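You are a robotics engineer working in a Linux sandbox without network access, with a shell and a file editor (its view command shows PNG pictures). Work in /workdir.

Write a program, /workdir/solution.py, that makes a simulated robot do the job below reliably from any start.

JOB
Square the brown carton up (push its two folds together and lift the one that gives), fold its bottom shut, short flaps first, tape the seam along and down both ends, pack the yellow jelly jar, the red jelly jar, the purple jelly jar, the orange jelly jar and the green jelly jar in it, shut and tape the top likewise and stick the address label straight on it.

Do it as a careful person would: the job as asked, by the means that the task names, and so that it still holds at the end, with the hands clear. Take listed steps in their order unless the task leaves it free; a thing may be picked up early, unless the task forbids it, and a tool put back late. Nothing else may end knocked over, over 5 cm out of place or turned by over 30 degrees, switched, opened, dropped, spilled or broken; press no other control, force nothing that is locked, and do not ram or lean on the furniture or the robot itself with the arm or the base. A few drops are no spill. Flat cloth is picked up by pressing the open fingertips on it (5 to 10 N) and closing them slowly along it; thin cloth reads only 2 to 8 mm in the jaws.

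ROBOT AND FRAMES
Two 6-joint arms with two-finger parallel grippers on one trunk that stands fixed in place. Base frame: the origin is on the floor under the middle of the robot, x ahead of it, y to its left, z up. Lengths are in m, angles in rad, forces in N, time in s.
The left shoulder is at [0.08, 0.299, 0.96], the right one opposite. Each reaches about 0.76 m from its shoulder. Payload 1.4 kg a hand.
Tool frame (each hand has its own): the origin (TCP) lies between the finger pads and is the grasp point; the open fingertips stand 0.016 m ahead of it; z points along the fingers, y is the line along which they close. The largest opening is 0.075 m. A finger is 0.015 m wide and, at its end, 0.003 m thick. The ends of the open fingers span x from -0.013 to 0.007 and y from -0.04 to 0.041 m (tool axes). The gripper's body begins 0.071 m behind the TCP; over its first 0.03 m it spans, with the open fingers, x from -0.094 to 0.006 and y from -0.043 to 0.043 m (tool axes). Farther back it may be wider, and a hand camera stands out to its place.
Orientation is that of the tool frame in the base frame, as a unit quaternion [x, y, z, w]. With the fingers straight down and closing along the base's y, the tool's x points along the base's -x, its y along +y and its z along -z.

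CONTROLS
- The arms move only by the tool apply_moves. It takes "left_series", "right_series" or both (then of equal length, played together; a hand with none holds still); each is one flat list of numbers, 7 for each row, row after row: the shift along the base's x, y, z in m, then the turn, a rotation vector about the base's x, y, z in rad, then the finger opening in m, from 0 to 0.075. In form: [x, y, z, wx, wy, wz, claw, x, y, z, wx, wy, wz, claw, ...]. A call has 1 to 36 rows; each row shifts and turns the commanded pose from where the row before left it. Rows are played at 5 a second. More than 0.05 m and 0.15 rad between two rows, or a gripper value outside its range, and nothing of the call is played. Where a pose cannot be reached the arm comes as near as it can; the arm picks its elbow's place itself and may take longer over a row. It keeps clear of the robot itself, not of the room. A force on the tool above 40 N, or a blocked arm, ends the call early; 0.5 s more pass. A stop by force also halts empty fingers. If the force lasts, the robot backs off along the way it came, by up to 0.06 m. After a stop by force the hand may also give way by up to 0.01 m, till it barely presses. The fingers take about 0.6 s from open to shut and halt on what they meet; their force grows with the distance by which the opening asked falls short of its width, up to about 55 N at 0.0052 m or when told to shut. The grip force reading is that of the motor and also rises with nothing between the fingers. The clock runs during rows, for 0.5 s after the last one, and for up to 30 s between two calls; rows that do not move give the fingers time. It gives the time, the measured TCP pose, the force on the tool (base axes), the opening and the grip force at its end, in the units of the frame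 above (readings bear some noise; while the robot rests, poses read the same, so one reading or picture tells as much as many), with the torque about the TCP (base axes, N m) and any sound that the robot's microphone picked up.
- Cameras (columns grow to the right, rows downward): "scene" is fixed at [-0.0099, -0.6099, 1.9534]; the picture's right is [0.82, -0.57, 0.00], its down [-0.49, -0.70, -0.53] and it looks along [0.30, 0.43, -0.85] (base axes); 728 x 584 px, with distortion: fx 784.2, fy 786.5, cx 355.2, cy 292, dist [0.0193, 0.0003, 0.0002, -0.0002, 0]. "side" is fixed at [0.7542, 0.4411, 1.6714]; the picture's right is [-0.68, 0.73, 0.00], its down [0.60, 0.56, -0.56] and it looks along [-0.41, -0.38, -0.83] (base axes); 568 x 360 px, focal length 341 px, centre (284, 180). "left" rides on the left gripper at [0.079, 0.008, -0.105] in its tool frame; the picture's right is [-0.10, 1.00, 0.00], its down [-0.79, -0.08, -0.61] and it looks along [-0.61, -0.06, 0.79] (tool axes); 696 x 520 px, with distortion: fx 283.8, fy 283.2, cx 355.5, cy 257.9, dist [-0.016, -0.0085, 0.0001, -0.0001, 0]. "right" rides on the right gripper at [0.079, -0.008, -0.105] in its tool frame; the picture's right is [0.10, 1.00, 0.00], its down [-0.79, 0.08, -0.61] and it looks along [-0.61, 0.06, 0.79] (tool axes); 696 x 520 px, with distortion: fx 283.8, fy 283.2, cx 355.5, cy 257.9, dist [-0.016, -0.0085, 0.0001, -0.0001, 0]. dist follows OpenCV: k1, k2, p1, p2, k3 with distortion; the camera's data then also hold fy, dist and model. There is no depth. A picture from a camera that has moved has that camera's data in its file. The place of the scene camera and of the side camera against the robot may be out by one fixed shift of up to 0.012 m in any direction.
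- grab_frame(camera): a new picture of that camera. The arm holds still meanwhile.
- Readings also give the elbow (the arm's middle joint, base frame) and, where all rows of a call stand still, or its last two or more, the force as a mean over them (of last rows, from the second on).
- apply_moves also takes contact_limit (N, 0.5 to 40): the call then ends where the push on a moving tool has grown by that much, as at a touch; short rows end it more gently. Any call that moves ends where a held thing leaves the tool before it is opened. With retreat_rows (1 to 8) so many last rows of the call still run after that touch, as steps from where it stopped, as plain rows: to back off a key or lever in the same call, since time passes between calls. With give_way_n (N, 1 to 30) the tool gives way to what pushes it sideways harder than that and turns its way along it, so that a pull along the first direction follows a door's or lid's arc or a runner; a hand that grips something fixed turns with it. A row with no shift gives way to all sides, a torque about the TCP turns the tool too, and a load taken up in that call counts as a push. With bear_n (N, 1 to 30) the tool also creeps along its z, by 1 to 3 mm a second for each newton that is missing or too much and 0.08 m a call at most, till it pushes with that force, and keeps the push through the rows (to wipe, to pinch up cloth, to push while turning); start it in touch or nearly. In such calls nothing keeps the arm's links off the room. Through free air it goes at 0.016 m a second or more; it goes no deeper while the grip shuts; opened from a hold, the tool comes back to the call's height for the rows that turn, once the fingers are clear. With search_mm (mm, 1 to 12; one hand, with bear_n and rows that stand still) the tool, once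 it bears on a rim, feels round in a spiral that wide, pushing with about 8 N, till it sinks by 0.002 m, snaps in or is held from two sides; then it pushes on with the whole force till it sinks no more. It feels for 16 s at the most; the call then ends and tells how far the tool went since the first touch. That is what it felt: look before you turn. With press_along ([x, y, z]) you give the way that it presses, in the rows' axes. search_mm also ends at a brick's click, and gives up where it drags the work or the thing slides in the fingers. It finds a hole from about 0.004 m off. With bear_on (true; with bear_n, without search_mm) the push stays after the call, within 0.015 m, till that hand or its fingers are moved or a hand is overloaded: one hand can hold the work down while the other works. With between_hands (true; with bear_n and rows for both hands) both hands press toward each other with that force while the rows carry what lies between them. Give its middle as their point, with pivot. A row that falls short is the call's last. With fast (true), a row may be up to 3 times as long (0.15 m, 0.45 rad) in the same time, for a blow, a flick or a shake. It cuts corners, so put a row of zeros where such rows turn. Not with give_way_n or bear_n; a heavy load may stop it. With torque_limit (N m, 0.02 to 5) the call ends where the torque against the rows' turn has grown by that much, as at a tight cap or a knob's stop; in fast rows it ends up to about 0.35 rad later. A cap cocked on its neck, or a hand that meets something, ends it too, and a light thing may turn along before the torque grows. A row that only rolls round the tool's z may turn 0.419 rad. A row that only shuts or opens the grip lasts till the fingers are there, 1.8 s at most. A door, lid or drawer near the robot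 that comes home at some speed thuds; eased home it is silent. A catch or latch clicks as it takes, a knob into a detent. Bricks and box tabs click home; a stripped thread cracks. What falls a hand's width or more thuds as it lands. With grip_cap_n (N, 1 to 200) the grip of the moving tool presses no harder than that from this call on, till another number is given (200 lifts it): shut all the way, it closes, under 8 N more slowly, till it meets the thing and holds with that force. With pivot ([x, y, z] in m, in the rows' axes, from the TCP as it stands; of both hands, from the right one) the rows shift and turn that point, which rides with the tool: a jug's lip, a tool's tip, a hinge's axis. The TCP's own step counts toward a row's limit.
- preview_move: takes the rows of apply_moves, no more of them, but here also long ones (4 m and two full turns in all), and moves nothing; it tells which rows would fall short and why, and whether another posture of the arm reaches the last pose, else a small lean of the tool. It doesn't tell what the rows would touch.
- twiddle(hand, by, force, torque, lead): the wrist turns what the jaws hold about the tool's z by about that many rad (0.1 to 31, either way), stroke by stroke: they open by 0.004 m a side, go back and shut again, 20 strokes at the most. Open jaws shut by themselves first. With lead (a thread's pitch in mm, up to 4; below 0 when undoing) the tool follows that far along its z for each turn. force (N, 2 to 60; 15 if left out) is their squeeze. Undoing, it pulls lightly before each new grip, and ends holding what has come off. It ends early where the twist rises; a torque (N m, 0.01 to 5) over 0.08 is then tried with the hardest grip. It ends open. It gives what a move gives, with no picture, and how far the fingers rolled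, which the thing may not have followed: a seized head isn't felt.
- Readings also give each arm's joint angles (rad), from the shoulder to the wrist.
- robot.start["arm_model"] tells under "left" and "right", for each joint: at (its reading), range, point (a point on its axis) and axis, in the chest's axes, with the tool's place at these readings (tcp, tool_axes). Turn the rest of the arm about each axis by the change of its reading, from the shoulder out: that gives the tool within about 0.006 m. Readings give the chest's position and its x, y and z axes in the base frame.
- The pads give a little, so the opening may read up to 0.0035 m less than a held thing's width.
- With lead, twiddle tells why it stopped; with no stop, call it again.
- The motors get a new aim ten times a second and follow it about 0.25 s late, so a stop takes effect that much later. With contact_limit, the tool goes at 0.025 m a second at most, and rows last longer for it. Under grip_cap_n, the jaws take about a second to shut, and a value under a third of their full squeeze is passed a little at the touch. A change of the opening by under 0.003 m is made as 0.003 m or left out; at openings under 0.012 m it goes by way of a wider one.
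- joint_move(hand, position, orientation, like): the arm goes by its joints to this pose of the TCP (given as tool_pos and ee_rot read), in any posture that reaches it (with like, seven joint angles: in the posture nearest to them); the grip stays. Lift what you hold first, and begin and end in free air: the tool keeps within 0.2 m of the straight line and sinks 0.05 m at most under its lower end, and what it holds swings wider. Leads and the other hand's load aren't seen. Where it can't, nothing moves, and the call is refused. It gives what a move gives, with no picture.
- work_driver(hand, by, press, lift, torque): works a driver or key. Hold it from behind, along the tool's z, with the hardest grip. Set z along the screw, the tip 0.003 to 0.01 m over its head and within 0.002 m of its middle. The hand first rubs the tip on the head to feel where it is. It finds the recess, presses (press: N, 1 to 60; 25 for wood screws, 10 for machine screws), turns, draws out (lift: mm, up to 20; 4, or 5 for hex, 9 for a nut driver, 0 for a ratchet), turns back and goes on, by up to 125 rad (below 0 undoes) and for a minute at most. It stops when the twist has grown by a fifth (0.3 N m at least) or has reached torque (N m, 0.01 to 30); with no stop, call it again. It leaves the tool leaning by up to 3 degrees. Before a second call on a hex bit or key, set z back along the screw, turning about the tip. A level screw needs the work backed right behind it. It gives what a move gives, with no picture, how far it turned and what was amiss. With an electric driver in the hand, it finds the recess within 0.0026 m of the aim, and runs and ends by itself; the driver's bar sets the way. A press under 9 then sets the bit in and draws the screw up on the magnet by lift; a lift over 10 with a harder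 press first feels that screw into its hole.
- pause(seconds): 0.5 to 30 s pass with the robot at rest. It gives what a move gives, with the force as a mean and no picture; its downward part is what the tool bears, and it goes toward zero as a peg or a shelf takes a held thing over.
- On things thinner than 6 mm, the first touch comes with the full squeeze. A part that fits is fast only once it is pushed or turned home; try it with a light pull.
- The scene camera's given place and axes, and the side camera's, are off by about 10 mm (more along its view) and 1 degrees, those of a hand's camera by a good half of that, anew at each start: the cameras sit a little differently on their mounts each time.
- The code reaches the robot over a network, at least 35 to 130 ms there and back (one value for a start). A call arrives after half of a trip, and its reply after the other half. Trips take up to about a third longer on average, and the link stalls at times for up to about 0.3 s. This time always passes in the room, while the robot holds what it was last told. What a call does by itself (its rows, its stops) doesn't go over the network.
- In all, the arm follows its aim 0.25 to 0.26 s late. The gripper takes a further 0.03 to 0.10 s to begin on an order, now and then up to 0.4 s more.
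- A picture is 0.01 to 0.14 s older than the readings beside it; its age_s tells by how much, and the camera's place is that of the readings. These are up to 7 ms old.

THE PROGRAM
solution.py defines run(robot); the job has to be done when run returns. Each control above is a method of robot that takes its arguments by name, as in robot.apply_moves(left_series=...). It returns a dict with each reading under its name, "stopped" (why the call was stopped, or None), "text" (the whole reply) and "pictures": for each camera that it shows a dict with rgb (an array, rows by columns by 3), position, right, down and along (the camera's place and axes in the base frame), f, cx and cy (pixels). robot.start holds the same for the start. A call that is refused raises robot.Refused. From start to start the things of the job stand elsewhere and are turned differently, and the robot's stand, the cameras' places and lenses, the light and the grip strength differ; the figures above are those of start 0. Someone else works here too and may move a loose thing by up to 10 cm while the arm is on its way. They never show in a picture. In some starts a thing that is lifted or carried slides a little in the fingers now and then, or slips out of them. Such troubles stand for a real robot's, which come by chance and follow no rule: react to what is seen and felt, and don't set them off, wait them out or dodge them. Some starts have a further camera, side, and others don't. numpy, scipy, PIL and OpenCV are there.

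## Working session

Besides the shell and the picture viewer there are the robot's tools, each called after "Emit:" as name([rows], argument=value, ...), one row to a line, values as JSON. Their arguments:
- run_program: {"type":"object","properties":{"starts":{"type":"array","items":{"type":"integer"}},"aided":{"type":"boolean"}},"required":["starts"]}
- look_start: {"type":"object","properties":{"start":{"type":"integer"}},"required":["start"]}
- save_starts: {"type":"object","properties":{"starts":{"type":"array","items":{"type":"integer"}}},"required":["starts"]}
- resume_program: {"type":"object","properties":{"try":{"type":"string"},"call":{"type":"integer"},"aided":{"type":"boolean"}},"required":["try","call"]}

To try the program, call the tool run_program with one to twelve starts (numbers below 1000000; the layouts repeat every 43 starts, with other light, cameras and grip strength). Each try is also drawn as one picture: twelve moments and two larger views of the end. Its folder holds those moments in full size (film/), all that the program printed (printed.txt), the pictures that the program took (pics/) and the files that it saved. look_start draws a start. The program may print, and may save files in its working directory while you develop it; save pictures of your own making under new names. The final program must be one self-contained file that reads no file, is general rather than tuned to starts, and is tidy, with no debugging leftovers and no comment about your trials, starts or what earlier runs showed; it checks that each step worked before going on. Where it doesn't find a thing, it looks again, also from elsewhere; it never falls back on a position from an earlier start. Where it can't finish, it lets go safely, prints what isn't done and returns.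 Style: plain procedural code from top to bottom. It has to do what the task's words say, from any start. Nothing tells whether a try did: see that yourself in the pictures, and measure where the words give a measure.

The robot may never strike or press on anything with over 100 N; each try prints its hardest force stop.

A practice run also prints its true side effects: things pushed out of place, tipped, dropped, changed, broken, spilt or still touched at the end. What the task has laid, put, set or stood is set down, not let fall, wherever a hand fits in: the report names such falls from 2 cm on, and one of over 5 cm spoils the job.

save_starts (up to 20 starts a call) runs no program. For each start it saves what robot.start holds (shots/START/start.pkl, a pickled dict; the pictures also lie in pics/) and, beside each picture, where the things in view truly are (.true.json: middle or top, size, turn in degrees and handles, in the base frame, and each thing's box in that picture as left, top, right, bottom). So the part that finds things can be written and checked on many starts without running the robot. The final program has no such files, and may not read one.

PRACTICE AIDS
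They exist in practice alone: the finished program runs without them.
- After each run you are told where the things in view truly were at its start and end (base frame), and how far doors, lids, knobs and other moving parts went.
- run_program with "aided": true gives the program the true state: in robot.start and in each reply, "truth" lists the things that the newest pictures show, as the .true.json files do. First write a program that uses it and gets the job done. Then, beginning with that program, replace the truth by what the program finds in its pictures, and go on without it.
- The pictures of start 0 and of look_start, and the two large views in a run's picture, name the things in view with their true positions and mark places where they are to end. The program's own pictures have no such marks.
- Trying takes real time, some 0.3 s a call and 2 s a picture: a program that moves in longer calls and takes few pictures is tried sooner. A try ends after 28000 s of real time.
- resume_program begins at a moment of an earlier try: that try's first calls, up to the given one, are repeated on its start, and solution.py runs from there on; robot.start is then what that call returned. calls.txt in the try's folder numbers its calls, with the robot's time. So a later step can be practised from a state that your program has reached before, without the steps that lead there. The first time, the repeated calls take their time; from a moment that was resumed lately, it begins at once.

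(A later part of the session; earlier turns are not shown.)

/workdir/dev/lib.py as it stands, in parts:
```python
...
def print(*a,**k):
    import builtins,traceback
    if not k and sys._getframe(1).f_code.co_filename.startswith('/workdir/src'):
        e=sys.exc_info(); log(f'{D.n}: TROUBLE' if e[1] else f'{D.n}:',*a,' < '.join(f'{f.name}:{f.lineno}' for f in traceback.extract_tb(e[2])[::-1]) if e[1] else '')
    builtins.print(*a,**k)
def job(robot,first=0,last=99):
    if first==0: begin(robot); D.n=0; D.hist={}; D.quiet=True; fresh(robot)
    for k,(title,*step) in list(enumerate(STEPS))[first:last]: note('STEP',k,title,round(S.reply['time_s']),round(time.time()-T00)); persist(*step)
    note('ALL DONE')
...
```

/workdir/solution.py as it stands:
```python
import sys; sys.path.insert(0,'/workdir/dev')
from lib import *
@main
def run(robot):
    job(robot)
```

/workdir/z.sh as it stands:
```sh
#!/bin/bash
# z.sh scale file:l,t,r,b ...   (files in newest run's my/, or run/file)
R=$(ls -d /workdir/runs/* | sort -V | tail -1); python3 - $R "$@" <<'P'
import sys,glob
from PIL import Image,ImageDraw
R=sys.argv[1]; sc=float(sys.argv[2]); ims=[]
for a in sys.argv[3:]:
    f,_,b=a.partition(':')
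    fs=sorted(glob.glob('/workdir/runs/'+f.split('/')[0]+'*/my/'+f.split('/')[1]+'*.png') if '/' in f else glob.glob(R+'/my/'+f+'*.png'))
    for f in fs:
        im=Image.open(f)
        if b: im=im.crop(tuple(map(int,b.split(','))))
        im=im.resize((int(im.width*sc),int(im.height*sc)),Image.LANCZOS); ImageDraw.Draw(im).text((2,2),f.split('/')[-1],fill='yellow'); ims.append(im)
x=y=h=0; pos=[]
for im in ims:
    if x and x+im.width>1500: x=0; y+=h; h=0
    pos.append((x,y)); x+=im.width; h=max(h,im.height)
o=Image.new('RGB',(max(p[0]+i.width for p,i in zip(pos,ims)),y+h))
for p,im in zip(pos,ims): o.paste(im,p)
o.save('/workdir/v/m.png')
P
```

```bash
cd /workdir; cat src/e_see.py src/f_find.py; python3 - <<'E'
import sys,resource,time; sys.path.insert(0,'dev')
import dry; from lib import *
import lib,cProfile,pstats
print(resource.getrusage(0).ru_maxrss/1e3)
t=time.time(); pr=cProfile.Profile(); pr.enable(); job(dry.F,0,1); pr.disable(); print(time.time()-t,time.process_time(),resource.getrusage(0).ru_maxrss/1e3)
import io; s=io.StringIO(); pstats.Stats(pr,stream=s).sort_stats('cumtime').print_stats(16); print('\n'.join(l[:130] for l in s.getvalue().split('\n')[6:]))
E
```

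```text
# ---------------------------------------------------------------- seeing

def project(view, points):
    """Pixels of points, and which of them the picture shows beside the arms."""
    local = (points - view["place"]) @ view["axes"]
    xy = local[..., :2] / np.maximum(local[..., 2:], 0.02)
    K, dist = lens(view)
    r2 = np.minimum((xy * xy).sum(-1, keepdims=True), 3)
    pixels = xy * (1 + dist[0] * r2 + dist[1] * r2 * r2) * (K[0, 0], K[1, 1]) + K[:2, 2]
    index = np.clip(pixels + 0.5, 0, np.array(view["free"].shape[::-1]) - 1).astype(int)
    return pixels, view["free"][index[..., 1], index[..., 0]] & (local[..., 2] > 0.03)


def free_pixels(view):
    """Where neither the arms nor the picture's border are in the way."""
    free = np.zeros(view["rgb"].shape[:2], np.uint8)
    free[4:-4, 4:-4] = 1
    around = np.vstack([np.eye(3), -np.eye(3), CORNERS / np.sqrt(3)])
    outlines = [project(dict(view, free=free), ball[:3] + around * (ball[3] * 1.1 + 0.002))[0] for ball in view["arms"]
                if (ball[:3] - view["place"]) @ view["axes"][:, 2] > ball[3] + 0.02]
    if view["hand"] in HANDS:
        errors = S.errors[view["hand"]]
        tool = dict(view, place=view["mount"][0] + errors[6:9], axes=turn(errors[9:]) @ view["mount"][1], free=free)
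        inner, outer = view["claw"] / 2 - 0.003, view["claw"] / 2 + 0.004
        finger = np.array([(0.009, inner, 0.017), (0.009, outer + 0.002, 0.017), (-0.012, inner, 0.017), (-0.09, inner, -0.04),
                           (-0.09, outer + 0.03, -0.04), (0.01, outer + 0.032, -0.038), (0.01, inner, -0.05), (0.01, outer + 0.03, -0.055)])
        palm = np.array([(x, y, z) for x in (-0.094, 0.01) for y in (-0.055, 0.055) for z in (-0.04, -0.085)])
        outlines += [project(tool, part)[0] for part in (finger, finger * (1, -1, 1), palm)]
    for outline in outlines:
        cv2.fillConvexPoly(free, cv2.convexHull(outline.astype(np.int32)), 0)
    return free > 0


def sample(image, pixels):
    flat = pixels.reshape(-1, pixels.shape[-2], 2).astype(np.float32)
    return cv2.remap(image, flat, None, cv2.INTER_LINEAR).reshape(pixels.shape[:-1] + image.shape[2:])


def grid(low, high, z, step):
    x, y = np.meshgrid(np.arange(low[0], high[0], step), np.arange(low[1], high[1], step), indexing="ij")
    return np.stack([x, y, np.full_like(x, z)], -1)


def consensus(views, points, images):
    """For each point the median of the images over the views that show it; zero where none does."""
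    layers, count = [], 0
    for view, image in zip(views, images):
        pixels, shown = project(view, points)
        layers.append(np.where(shown[..., None], sample(np.atleast_3d(image), pixels).reshape(*shown.shape, -1), np.inf).astype(np.float32))
        count = count + shown[None, ..., None]
    layers = np.sort(layers, axis=0)
    middle = np.take_along_axis(layers, np.maximum(count - 1, 0) // 2, 0) + np.take_along_axis(layers, count // 2, 0)
    return np.where(count > 0, middle / 2, 0)[0]


# An outline is a set of points on edges, the edges' directions, and boxes that can hide them.

CORNERS = np.array([(a, b, c) for a in (-1, 1) for b in (-1, 1) for c in (-1, 1)], float)
ALONG_EDGE = np.array([-0.75, -0.45, -0.15, 0.15, 0.45, 0.75])
EDGE_POINTS = np.array([np.roll([t, a, b], k) for k in range(3) for a in (-1, 1) for b in (-1, 1) for t in ALONG_EDGE])
EDGE_WAYS = np.repeat(np.eye(3), 4 * len(ALONG_EDGE), axis=0)


def box_edges(boxes, sides=2):
    count = 4 * len(ALONG_EDGE) * sides
    return (np.vstack([m + (EDGE_POINTS[:count] * half) @ A.T for m, A, half in boxes]),
            np.vstack([EDGE_WAYS[:count] @ A.T for _, A, _ in boxes]))


def circle(middle, radius, count=24):
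    a = np.linspace(0, 2 * np.pi, count, endpoint=False)
    return middle + radius * np.column_stack([np.cos(a), np.sin(a), 0 * a]), np.column_stack([-np.sin(a), np.cos(a), 0 * a])


def drum(middle, radius, half_height):
    """Boxes that fill an upright cylinder."""
    return [(middle, rot_z(a), vec(0.92 * radius, 0.38 * radius, half_height)) for a in np.arange(4) * np.pi / 4]


def outline_at(p, R, edges, boxes):
    return np.vstack([e[0] for e in edges]) @ R.T + p, np.vstack([e[1] for e in edges]) @ R.T, boxes_at(p, R, boxes)


def boxes_at(p, R, boxes):
    return [(p + R @ middle, R @ axes, half) for middle, axes, half in boxes]


def hidden(points, eye, boxes):
    out = np.zeros(len(points), bool)
    for middle, axes, half in boxes:
        start, way = (points - middle) @ axes, (eye - points) @ axes + 1e-9
        a, b = (0.0003 - half - start) / way, (half - 0.0003 - start) / way
        out |= np.maximum(np.minimum(a, b).max(1), 0) < np.minimum(np.maximum(a, b).min(1), 1)
    return out


def across_edges(view, outline, reach):
    """The outline's visible points: which they are, their pixels, the normals there, and how much edge lies along these."""
    points, ways, boxes = outline
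    pixels, shown = project(view, points)
    along = project(view, points + 0.001 * ways)[0] - pixels
    length = np.linalg.norm(along, axis=1, keepdims=True)
    keep = np.flatnonzero(shown & (length[:, 0] > 0.15) & ~hidden(points, view["place"], boxes))
    along = along[keep] / length[keep]
    normal = along[:, ::-1] * (1, -1)
    if not len(keep):
        return keep, pixels[keep], normal, np.zeros((0, 2 * reach + 1))
    line = pixels[keep, None] + np.arange(-reach - 1, reach + 2)[:, None] * normal[:, None]
    colours = np.array([sample(view["smooth"], line + t * along[:, None]) for t in (-4, -2, 0, 2, 4)])
    steps = colours[:, :, 2:] - colours[:, :, :-2]
    strength = np.maximum(np.linalg.norm(steps.mean(0), axis=2) - np.linalg.norm(steps.std(0), axis=2), 0)
    index = np.clip(line[:, 1:-1], 0, np.array(view["free"].shape[::-1]) - 1).astype(int)
    return keep, pixels[keep], normal, strength * view["free"][index[..., 1], index[..., 0]]


def support(views, outline, tolerance=1.5):
    """Which points lie on an edge in the pictures (0 to 1), summed over the views, and in how many they are visible."""
    found, visible = np.zeros((2, len(outline[0])))
    reach = int(2 * tolerance) + 1
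    for view in views:
        keep, _, _, strength = across_edges(view, outline, reach + 1)
        found[keep] += (edge_peaks(strength) * np.exp(-0.5 * (np.arange(-reach, reach + 1) / tolerance) ** 2)).max(1, initial=0)
        visible[keep] += 1
    return found, visible


def edge_peaks(strength):
    inner = strength[:, 1:-1]
    return inner ** 2 / (inner ** 2 + 36) * (inner >= np.maximum(strength[:, :-2], strength[:, 2:]))


def agreement(views, outline, tolerance=1.5):
    found, visible = support(views, outline, tolerance)
    return found.sum() / (visible.sum() + 5)


def fit_edges(views, shape, x, spread, scales=(4, 3, 3, 2, 1.5, 1.2)):
    """Tunes the numbers x, each about as far as its spread, till shape(x) lies on the pictures' edges."""
    x0, spread = np.array(x, float), np.array(spread, float)
    z = np.zeros(len(x0))
    for scale in scales:
        outline = shape(x0 + z * spread)
        moved = np.array([shape(x0 + (z + 0.01 * d) * spread)[0] for d in np.eye(len(z))])
        reach = int(2.5 * scale) + 1
        offsets, slopes, peaks = np.arange(-reach, reach + 1), [], []
        for view in views:
            keep, pixels, normal, strength = across_edges(view, outline, reach + 1)
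            slopes.append(np.einsum("kni,ni->nk", project(view, moved[:, keep])[0] - pixels, normal) / 0.01)
            peaks.append(edge_peaks(strength))
        slopes, peaks, change = np.vstack(slopes), np.vstack(peaks), np.zeros(len(z))
        for _ in range(4):
            weight = peaks * np.exp(-0.5 * ((offsets - (slopes @ change)[:, None]) / scale) ** 2)
            weight /= (weight.sum(1, keepdims=True) + 0.25) * (scale + 2) ** 2
            change = np.linalg.solve(slopes.T @ (slopes * weight.sum(1, keepdims=True)) + np.eye(len(z)), slopes.T @ (weight @ offsets) - z)
        z += change
    return x0 + z * spread, agreement(views, shape(x0 + z * spread))


def best_matches(layers, points, pattern, yaws, count):
    """Slides and turns a pattern (for each top-down layer, rows of x, y and weight); gives x, y, yaw and score of its best places."""
    step = points[1, 0, 0] - points[0, 0, 0]
    size = int(max(np.hypot(*rows[:, :2].T).max() for rows in pattern) / step) + 2
    best, best_yaw = np.full((2, *points.shape[:2]), -1.0)
    for yaw in yaws:
        score = 0
        for layer, rows in zip(layers, pattern):
            kernel = np.zeros((2 * size + 1, 2 * size + 1), np.float32)
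            np.add.at(kernel, tuple(np.round(rows[:, :2] @ rot_z(rad(yaw))[:2, :2].T / step).astype(int).T + size), rows[:, 2])
            score = score + cv2.filter2D(layer.astype(np.float32), -1, kernel, borderType=cv2.BORDER_CONSTANT)
        best_yaw[score > best], best = yaw, np.maximum(best, score)
    peaks = np.dstack([points[..., :2], best_yaw, best])[best == ndimage.maximum_filter(best, 7)]
    return peaks[np.argsort(-peaks[:, 3])[:count]]


# ---------------------------------------------------------------- finding the things

TABLE_LOW, TABLE_HIGH = (0.2, -0.8), (0.8, 0.72)
# hue, its tolerance, least and most saturation, least and most brightness
COLOURS = {"yellow": (48, 9, 0.5, 1.2, 0.35, 1.2), "red": (-2, 15, 0.3, 1.2, 0.15, 1.2), "purple": (-62, 48, 0.15, 1.2, 0.08, 0.75),
           "orange": (25, 8, 0.48, 1.2, 0.4, 1.2), "green": (95, 30, 0.2, 1.2, 0.15, 1.2), "brown": (37, 20, 0.14, 0.65, 0.3, 1.2),
           "white": (0, 400, -1, 0.17, 0.55, 1.2), "dark": (0, 400, -1, 1.2, -1, 0.42)}


def colour_map(view, name):
    hue, tolerance, pale, vivid, dim, bright = COLOURS[name]
    h, s, v = cv2.split(cv2.cvtColor(view["smooth"] / 255, cv2.COLOR_RGB2HSV))
    margins = [(tolerance - abs((h - hue + 180) % 360 - 180)) / 4, (s - pale) / 0.1, (vivid - s) / 0.1, (v - dim) / 0.1, (bright - v) / 0.1]
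    return np.clip(0.5 + np.min(margins, axis=0), 0, 1)


def colour_layer(views, points, name):
    """How many of the views that show each point give it that colour, as a share."""
    total, count = 0, 0.3
    for view in views:
        pixels, shown = project(view, points)
        total, count = total + shown * sample(colour_map(view, name), pixels), count + shown
    return total / count


def weighted(points, total):
    return np.column_stack([points[:, :2], np.full(len(points), total / len(points))])


def patch(x0, x1, y0, y1):
    return grid((x0 + 0.001, y0 + 0.001), (x1, y1), 0, 0.002).reshape(-1, 3)


def ring(x, y, inner, outer):
    points = patch(-outer, outer, -outer, outer)
    distance = np.linalg.norm(points, axis=1)
    return points[(distance >= inner) & (distance <= outer)] + (x, y, 0)


def window(near, z):
    return grid(*((TABLE_LOW, TABLE_HIGH) if near is None else (near[:2] - 0.3, near[:2] + 0.3)), z, 0.002)


# The tape gun's frame: origin in the roller's middle, x away from the handle, y toward the roll, z along the roller.
# A jar's origin is in its foot; the label's is in its middle, with x toward the feeder's back.
GUN, LABEL, JARS = "tape gun", "address label", ("yellow", "red", "purple", "orange", "green")
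ROLL, HANDLE = vec(-0.102, 0.0596, 0), (vec(-0.226, 0.0335, 0), np.eye(3), vec(0.063, 0.009, 0.0145))
JAR_RADIUS, JAR_HEIGHT, LABEL_HALF = 0.025, 0.065, vec(0.057, 0.038, 0)


def kind(height, edges, boxes, layer, patterns, yaws, spread, nudges=()):
    """How a thing lies on the table, its edges and body, and the colours that it shows from above at the layer's height."""
    return SimpleNamespace(height=height, edges=edges, boxes=boxes, layer=layer, patterns=patterns, yaws=yaws, spread=spread, nudges=nudges)


FEEDER_RIM = np.vstack([patch(-0.025, 0.075, 0.042, 0.056), patch(-0.025, 0.075, -0.056, -0.042), patch(0.062, 0.078, -0.042, 0.042)])
KINDS = {name: kind(0, [circle(EZ * JAR_HEIGHT, 0.0234), circle(EZ * 0.0525, 0.0234)], drum(EZ * JAR_HEIGHT / 2, 0.024, JAR_HEIGHT / 2), 0.062,
                    {name: [weighted(ring(0, 0, 0, 0.023), 1), weighted(ring(0, 0, 0.028, 0.038), -0.7)]}, [0], (0.005, 0.005, 0.001, 0.01))
         for name in JARS}
KINDS[GUN] = kind(0.029, [circle(ROLL + s * 0.025 * EZ, r, n) for s in (-1, 1) for r, n in ((0.053, 36), (0.0366, 24))]
                  + [circle(s * 0.025 * EZ, 0.011, 12) for s in (-1, 1)] + [box_edges([HANDLE], 3)],
                  [HANDLE] + drum(ROLL, 0.053, 0.025) + drum(0 * EZ, 0.011, 0.025), 0.05,
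                  {"red": [weighted(ring(*ROLL[:2], 0, 0.034), 0.5), weighted(ring(*ROLL[:2], 0.04, 0.05), -0.4),
                           weighted(patch(-0.28, -0.17, 0.024, 0.042), 0.5), weighted(patch(-0.28, -0.17, -0.001, 0.011), -0.2),
                           weighted(patch(-0.28, -0.17, 0.055, 0.067), -0.2)]}, np.arange(-60, 61, 2), (0.01, 0.01, 0.002, 3),
                  [(ROLL - rot_z(rad(a)) @ ROLL, a) for a in (-8, -4, 4, 8)])
KINDS[LABEL] = kind(0.075, [box_edges([(0 * EZ, np.eye(3), LABEL_HALF)])], [(vec(0.026, 0, -0.039), np.eye(3), vec(0.059, 0.06, 0.036))], 0.075,
                    {"white": [weighted(patch(-0.055, 0.055, -0.036, 0.036), 0.6), weighted(FEEDER_RIM, -0.3)], "dark": [weighted(FEEDER_RIM, 0.4)]},
                    np.arange(-70, 71, 2), (0.01, 0.01, 0.002, 3), [(0.006 * d, 0) for d in (EX, -EX, EY, -EY)])


def thing(name, p, R):
    overhang = [(0 * EZ, np.eye(3), LABEL_HALF + 0.003)] * (name == LABEL)
    return SimpleNamespace(p=p, R=R, boxes=boxes_at(p, R, KINDS[name].boxes + overhang))


def thing_outline(name, p, R):
    points, ways, boxes = outline_at(p, R, KINDS[name].edges, KINDS[name].boxes)
    return points, ways, boxes + (S.box.boxes if S.box and S.box.skew > 10 else [])


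def find_thing(views, name, last=None):
    """The thing where it stands on the table, or None; glare may hide its colour, so its last place is tried by its edges too."""
    sort, near = KINDS[name], last and last.p
    points = window(near, S.table + sort.layer)
    layers = [colour_layer(views, points, colour) for colour in sort.patterns]
    others = [box for other, known in S.things.items() if other != name and near is None for box in known.boxes]
    vacant = gaps(np.dstack([points[..., :2], points[..., 2] * 0 + S.table + 0.03, points[..., 2] * 0]), others) > 0.008
    pattern = [np.vstack(rows) for rows in sort.patterns.values()]
    peaks = best_matches([layer * vacant * (points[..., 0] < BACK + 0.05) for layer in layers], points, pattern, sort.yaws, 5)
    if last:
        peaks = [*peaks, (*last.p[:2], yaw_of(last.R), 0.35)]

    def fit(p, yaw, rough):
        x, score = fit_edges(views, lambda v: thing_outline(name, v[:3], rot_z(rad(v[3]))), [*p[:2], S.table + sort.height, yaw], sort.spread)
        return score + 0.5 * min(rough - 0.4, 0), x[:3], x[3], rough

    _, p, yaw, rough = best = max((fit(peak[:2], *peak[2:]) for peak in peaks), key=lambda f: f[0])
    score, p, yaw, _ = max([best] + [fit(p + rot_z(rad(yaw)) @ by, yaw + a, rough) for by, a in sort.nudges], key=lambda f: f[0])
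    note(name, round(score, 2), round(rough, 2))
    return thing(name, p, rot_z(rad(yaw))) if score > 0.45 else None


def carton_outline(box):
    return *box_edges(box.boxes), box.boxes


def numbers(box):
    return vec(*box.middle[:2], box.table, box.yaw, box.skew, *box.flaps)


def remade(box, x):
    return carton(*x[:5], x[5:], box.stance, box.under)


def fit_carton(views, box, spread):
    x, score = fit_edges(views, lambda v: carton_outline(remade(box, v)), numbers(box), spread)
    return remade(box, x), score


def find_flat_carton(views, table, table_spread):
    edges, _, boxes = carton_outline(carton(0, 0, 0, 0, 2, [0] * 4, LYING, 0))
    lines = edges[~hidden(edges, EZ, boxes)]
    pattern = [np.vstack([weighted(lines, 1), weighted(np.vstack([lines + 0.009 * c for c in CORNERS[::2]]), -1)]),
               weighted(patch(-0.185, 0.185, -0.125, 0.125), 0.6)]
    points = window(None, table + 0.009)
    top = consensus(views, points, [v["smooth"] for v in views])
    slope = np.linalg.norm([ndimage.gaussian_filter(top, (0.8, 0.8, 0), order=o) for o in ((1, 0, 0), (0, 1, 0))], axis=(0, 3))
    layers = [ndimage.gaussian_filter(slope ** 2 / (slope ** 2 + 4), 0.8), colour_layer(views, points, "brown")]
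    fits = [fit_carton(views, carton(x, y, table, yaw, 2, [0] * 4, LYING, 0), [0.01, 0.01, table_spread, 2] + [0.1] * 5)
            for x, y, yaw, _ in best_matches(layers, points, pattern, np.arange(-150, -29, 1.5), 3)]
    box, score = max(fits, key=lambda fit: fit[1])
    note("flat", round(score, 2))
    return box if score > 0.45 else None


def place_scene_camera(view):
    """Learns the fixed camera's errors from the edges of the things that the hands' cameras have found."""
    parts = [carton_outline(S.box)] + [thing_outline(name, t.p, t.R) for name, t in S.things.items()]
    points, ways, boxes = np.vstack([p[0] for p in parts]), np.vstack([p[1] for p in parts]), [b for p in parts for b in p[2]]
    shown = ~hidden(points, view["place"], boxes)
    points, ways, middle = points[shown] - view["place"], ways[shown], S.box.middle - view["place"]

    def seen_as(x):
        """x: the camera's shift, then its turn beyond that which keeps it on the carton."""
        Q = turn(x[3:] - np.cross(middle, x[:3]) / (middle @ middle))
        return view["place"] + (points - x[:3]) @ Q, ways @ Q, [], Q

    trials = [np.r_[0, 0, 0, view["axes"] @ (a, b, 0)] for a in np.arange(-0.04, 0.041, 0.005) for b in np.arange(-0.04, 0.041, 0.005)]
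    trials.sort(key=lambda x: -agreement([view], seen_as(x)[:3], 3))
    x, score = max((fit_edges([view], lambda v: seen_as(v)[:3], x, [0.02] * 6, (5, 4, 3, 3, 2, 2, 1.5, 1.2)) for x in trials[:6]), key=lambda fit: fit[1])
    S.errors[SCENE] = np.r_[x[:3], rotvec(seen_as(x)[3])]
    note("scene", round(score, 2), S.errors[SCENE])


def shrunk(view, by):
    smooth, free = (cv2.resize(a.astype(np.float32), None, fx=1 / by, fy=1 / by, interpolation=cv2.INTER_AREA) for a in (view["smooth"], view["free"]))
    return dict(view, smooth=smooth, free=free > 0.99, f=view["f"] / by, fy=view.get("fy", view["f"]) / by,
                cx=(view["cx"] + 0.5) / by - 0.5, cy=(view["cy"] + 0.5) / by - 0.5)


def follow_carton(views, box, place, yaw, skew, flaps):
    """The carton that the pictures show near the expected one, given how far each of its measures may be off."""
    spread = vec(place, place, 0.0015 if box.stance == LYING else 0.0002, yaw, skew, *np.broadcast_to(flaps, 4)) + 1e-4
    rough = [shrunk(v, 3) if v["hand"] in HANDS else v for v in views]

    def worth(x, pictures, tolerance):
        return agreement(pictures, carton_outline(remade(box, x)), tolerance) - 0.002 * (((x - numbers(box)) / spread) ** 2).sum()

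    def fit(x, pictures, scales):
        return fit_edges(pictures, lambda v: carton_outline(remade(box, v)), x, np.minimum(spread, [0.01, 0.01, 1, 3, 4, 5, 5, 5, 5]), scales)[0]

    def with_best_flaps(x, pictures):
        for k in 5 + np.flatnonzero(spread[5:] > 2):
            trials = [np.r_[x[:k], a, x[k + 1:]] for a in numbers(box)[k] + np.arange(-2.5 * spread[k], 2.5 * spread[k], 3) if a < 109]
            x = max([x] + trials, key=lambda t: worth(t, pictures, 1.5))
        return x

    starts = numbers(box) + spread * np.random.default_rng(0).normal(size=(int(20 + 6000 * place), 9)) * vec(1, 1, 0, 1, 1, 0, 0, 0, 0)
    starts = sorted([numbers(box), *starts], key=lambda x: -worth(x, rough, 4))[:8]
    starts = sorted((fit(x, rough, (4, 3, 2, 1.5)) for x in starts), key=lambda x: -worth(x, rough, 1.5))[:3]
    fits = [fit(fit(with_best_flaps(x, rough), rough, (2, 1.5)), views, (3, 2, 1.5, 1.2)) for x in starts]
    x = max(fits, key=lambda t: worth(t, views, 1.5))
    return remade(box, x), agreement(views, carton_outline(remade(box, x)))
102.056
28.862992525100708 30.091890984 417.528
        1    0.000    0.000   28.863   28.863 /workdir/dev/lib.py:123(job)
        1    0.000    0.000   28.858   28.858 /workdir/src/p_job.py:39(persist)
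        1    0.002    0.002   28.858   28.858 /workdir/dev/lib.py:109(survey)
        1    0.005    0.005   28.855   28.855 /workdir/src/h_look.py:31(survey)
        7    0.040    0.006   19.601    2.800 /workdir/src/f_find.py:84(find_thing)
       52    0.353    0.007    7.905    0.152 /workdir/src/e_see.py:139(fit_edges)
        9    0.195    0.022    7.679    0.853 /workdir/src/f_find.py:19(colour_layer)
    20059    5.291    0.000    7.616    0.000 /workdir/src/e_see.py:5(project)
        8    0.411    0.051    7.457    0.932 /workdir/src/e_see.py:161(best_matches)
        1    0.006    0.006    7.446    7.446 /workdir/src/f_find.py:123(find_flat_carton)
     6783    1.256    0.000    7.199    0.001 /workdir/src/e_see.py:99(across_edges)
      370    6.548    0.018    6.548    0.018 {filter2D}
       43    0.001    0.000    5.871    0.137 /workdir/src/f_find.py:96(fit)
   111841    4.868    0.000    4.868    0.000 {method 'reduce' of 'numpy.ufunc' objects}
   104/89    0.000    0.000    4.716    0.053 {built-in method builtins.max}
       42    0.001    0.000    4.397    0.105 /workdir/src/f_find.py:100(<genexpr>)
```

```bash
cd /workdir; python3 - <<'E'
import glob,os
for r in sorted(glob.glob('runs/11[3-9]_*')+glob.glob('runs/12*')):
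    try:
        T={int(l.split()[0]):float(l.split()[1]) for l in open(r+'/calls.txt') if l[0].isdigit()}
        f=sorted((int(os.path.basename(x)[:3]),os.path.getmtime(x)) for x in glob.glob(r+'/my/*.png'))
        f=[x for x in f if x[0]>40 and x[0] in T]
        print(r,f[0][0],f[-1][0],round(T[f[-1][0]]-T[f[0][0]]),round(f[-1][1]-f[0][1]),len(f))
    except Exception as e: print(r,repr(e)[:50])
E
```

```text
runs/113_start0 86 157 105 231 15
runs/114_start17 41 166 212 445 30
runs/115_start17 153 197 90 179 8
runs/116_start17 195 244 93 173 8
runs/117_start17 247 285 74 148 14
runs/118_start17 264 353 156 296 22
runs/119_start17 352 363 11 23 7
runs/120_start17 329 581 443 1269 47
runs/121_start17 621 643 42 77 8
runs/122_start17 621 684 128 318 26
runs/123_start0 43 230 349 898 46
runs/123_start17 44 398 689 1889 59
runs/123_start5 44 404 641 1840 84
```

```bash
cd /workdir; ./z.sh 0.7 123_start17/302 123_start17/303 123_start17/304 123_start5/402 123_start5/403 123_start5/404
```

```text
(no output)
```

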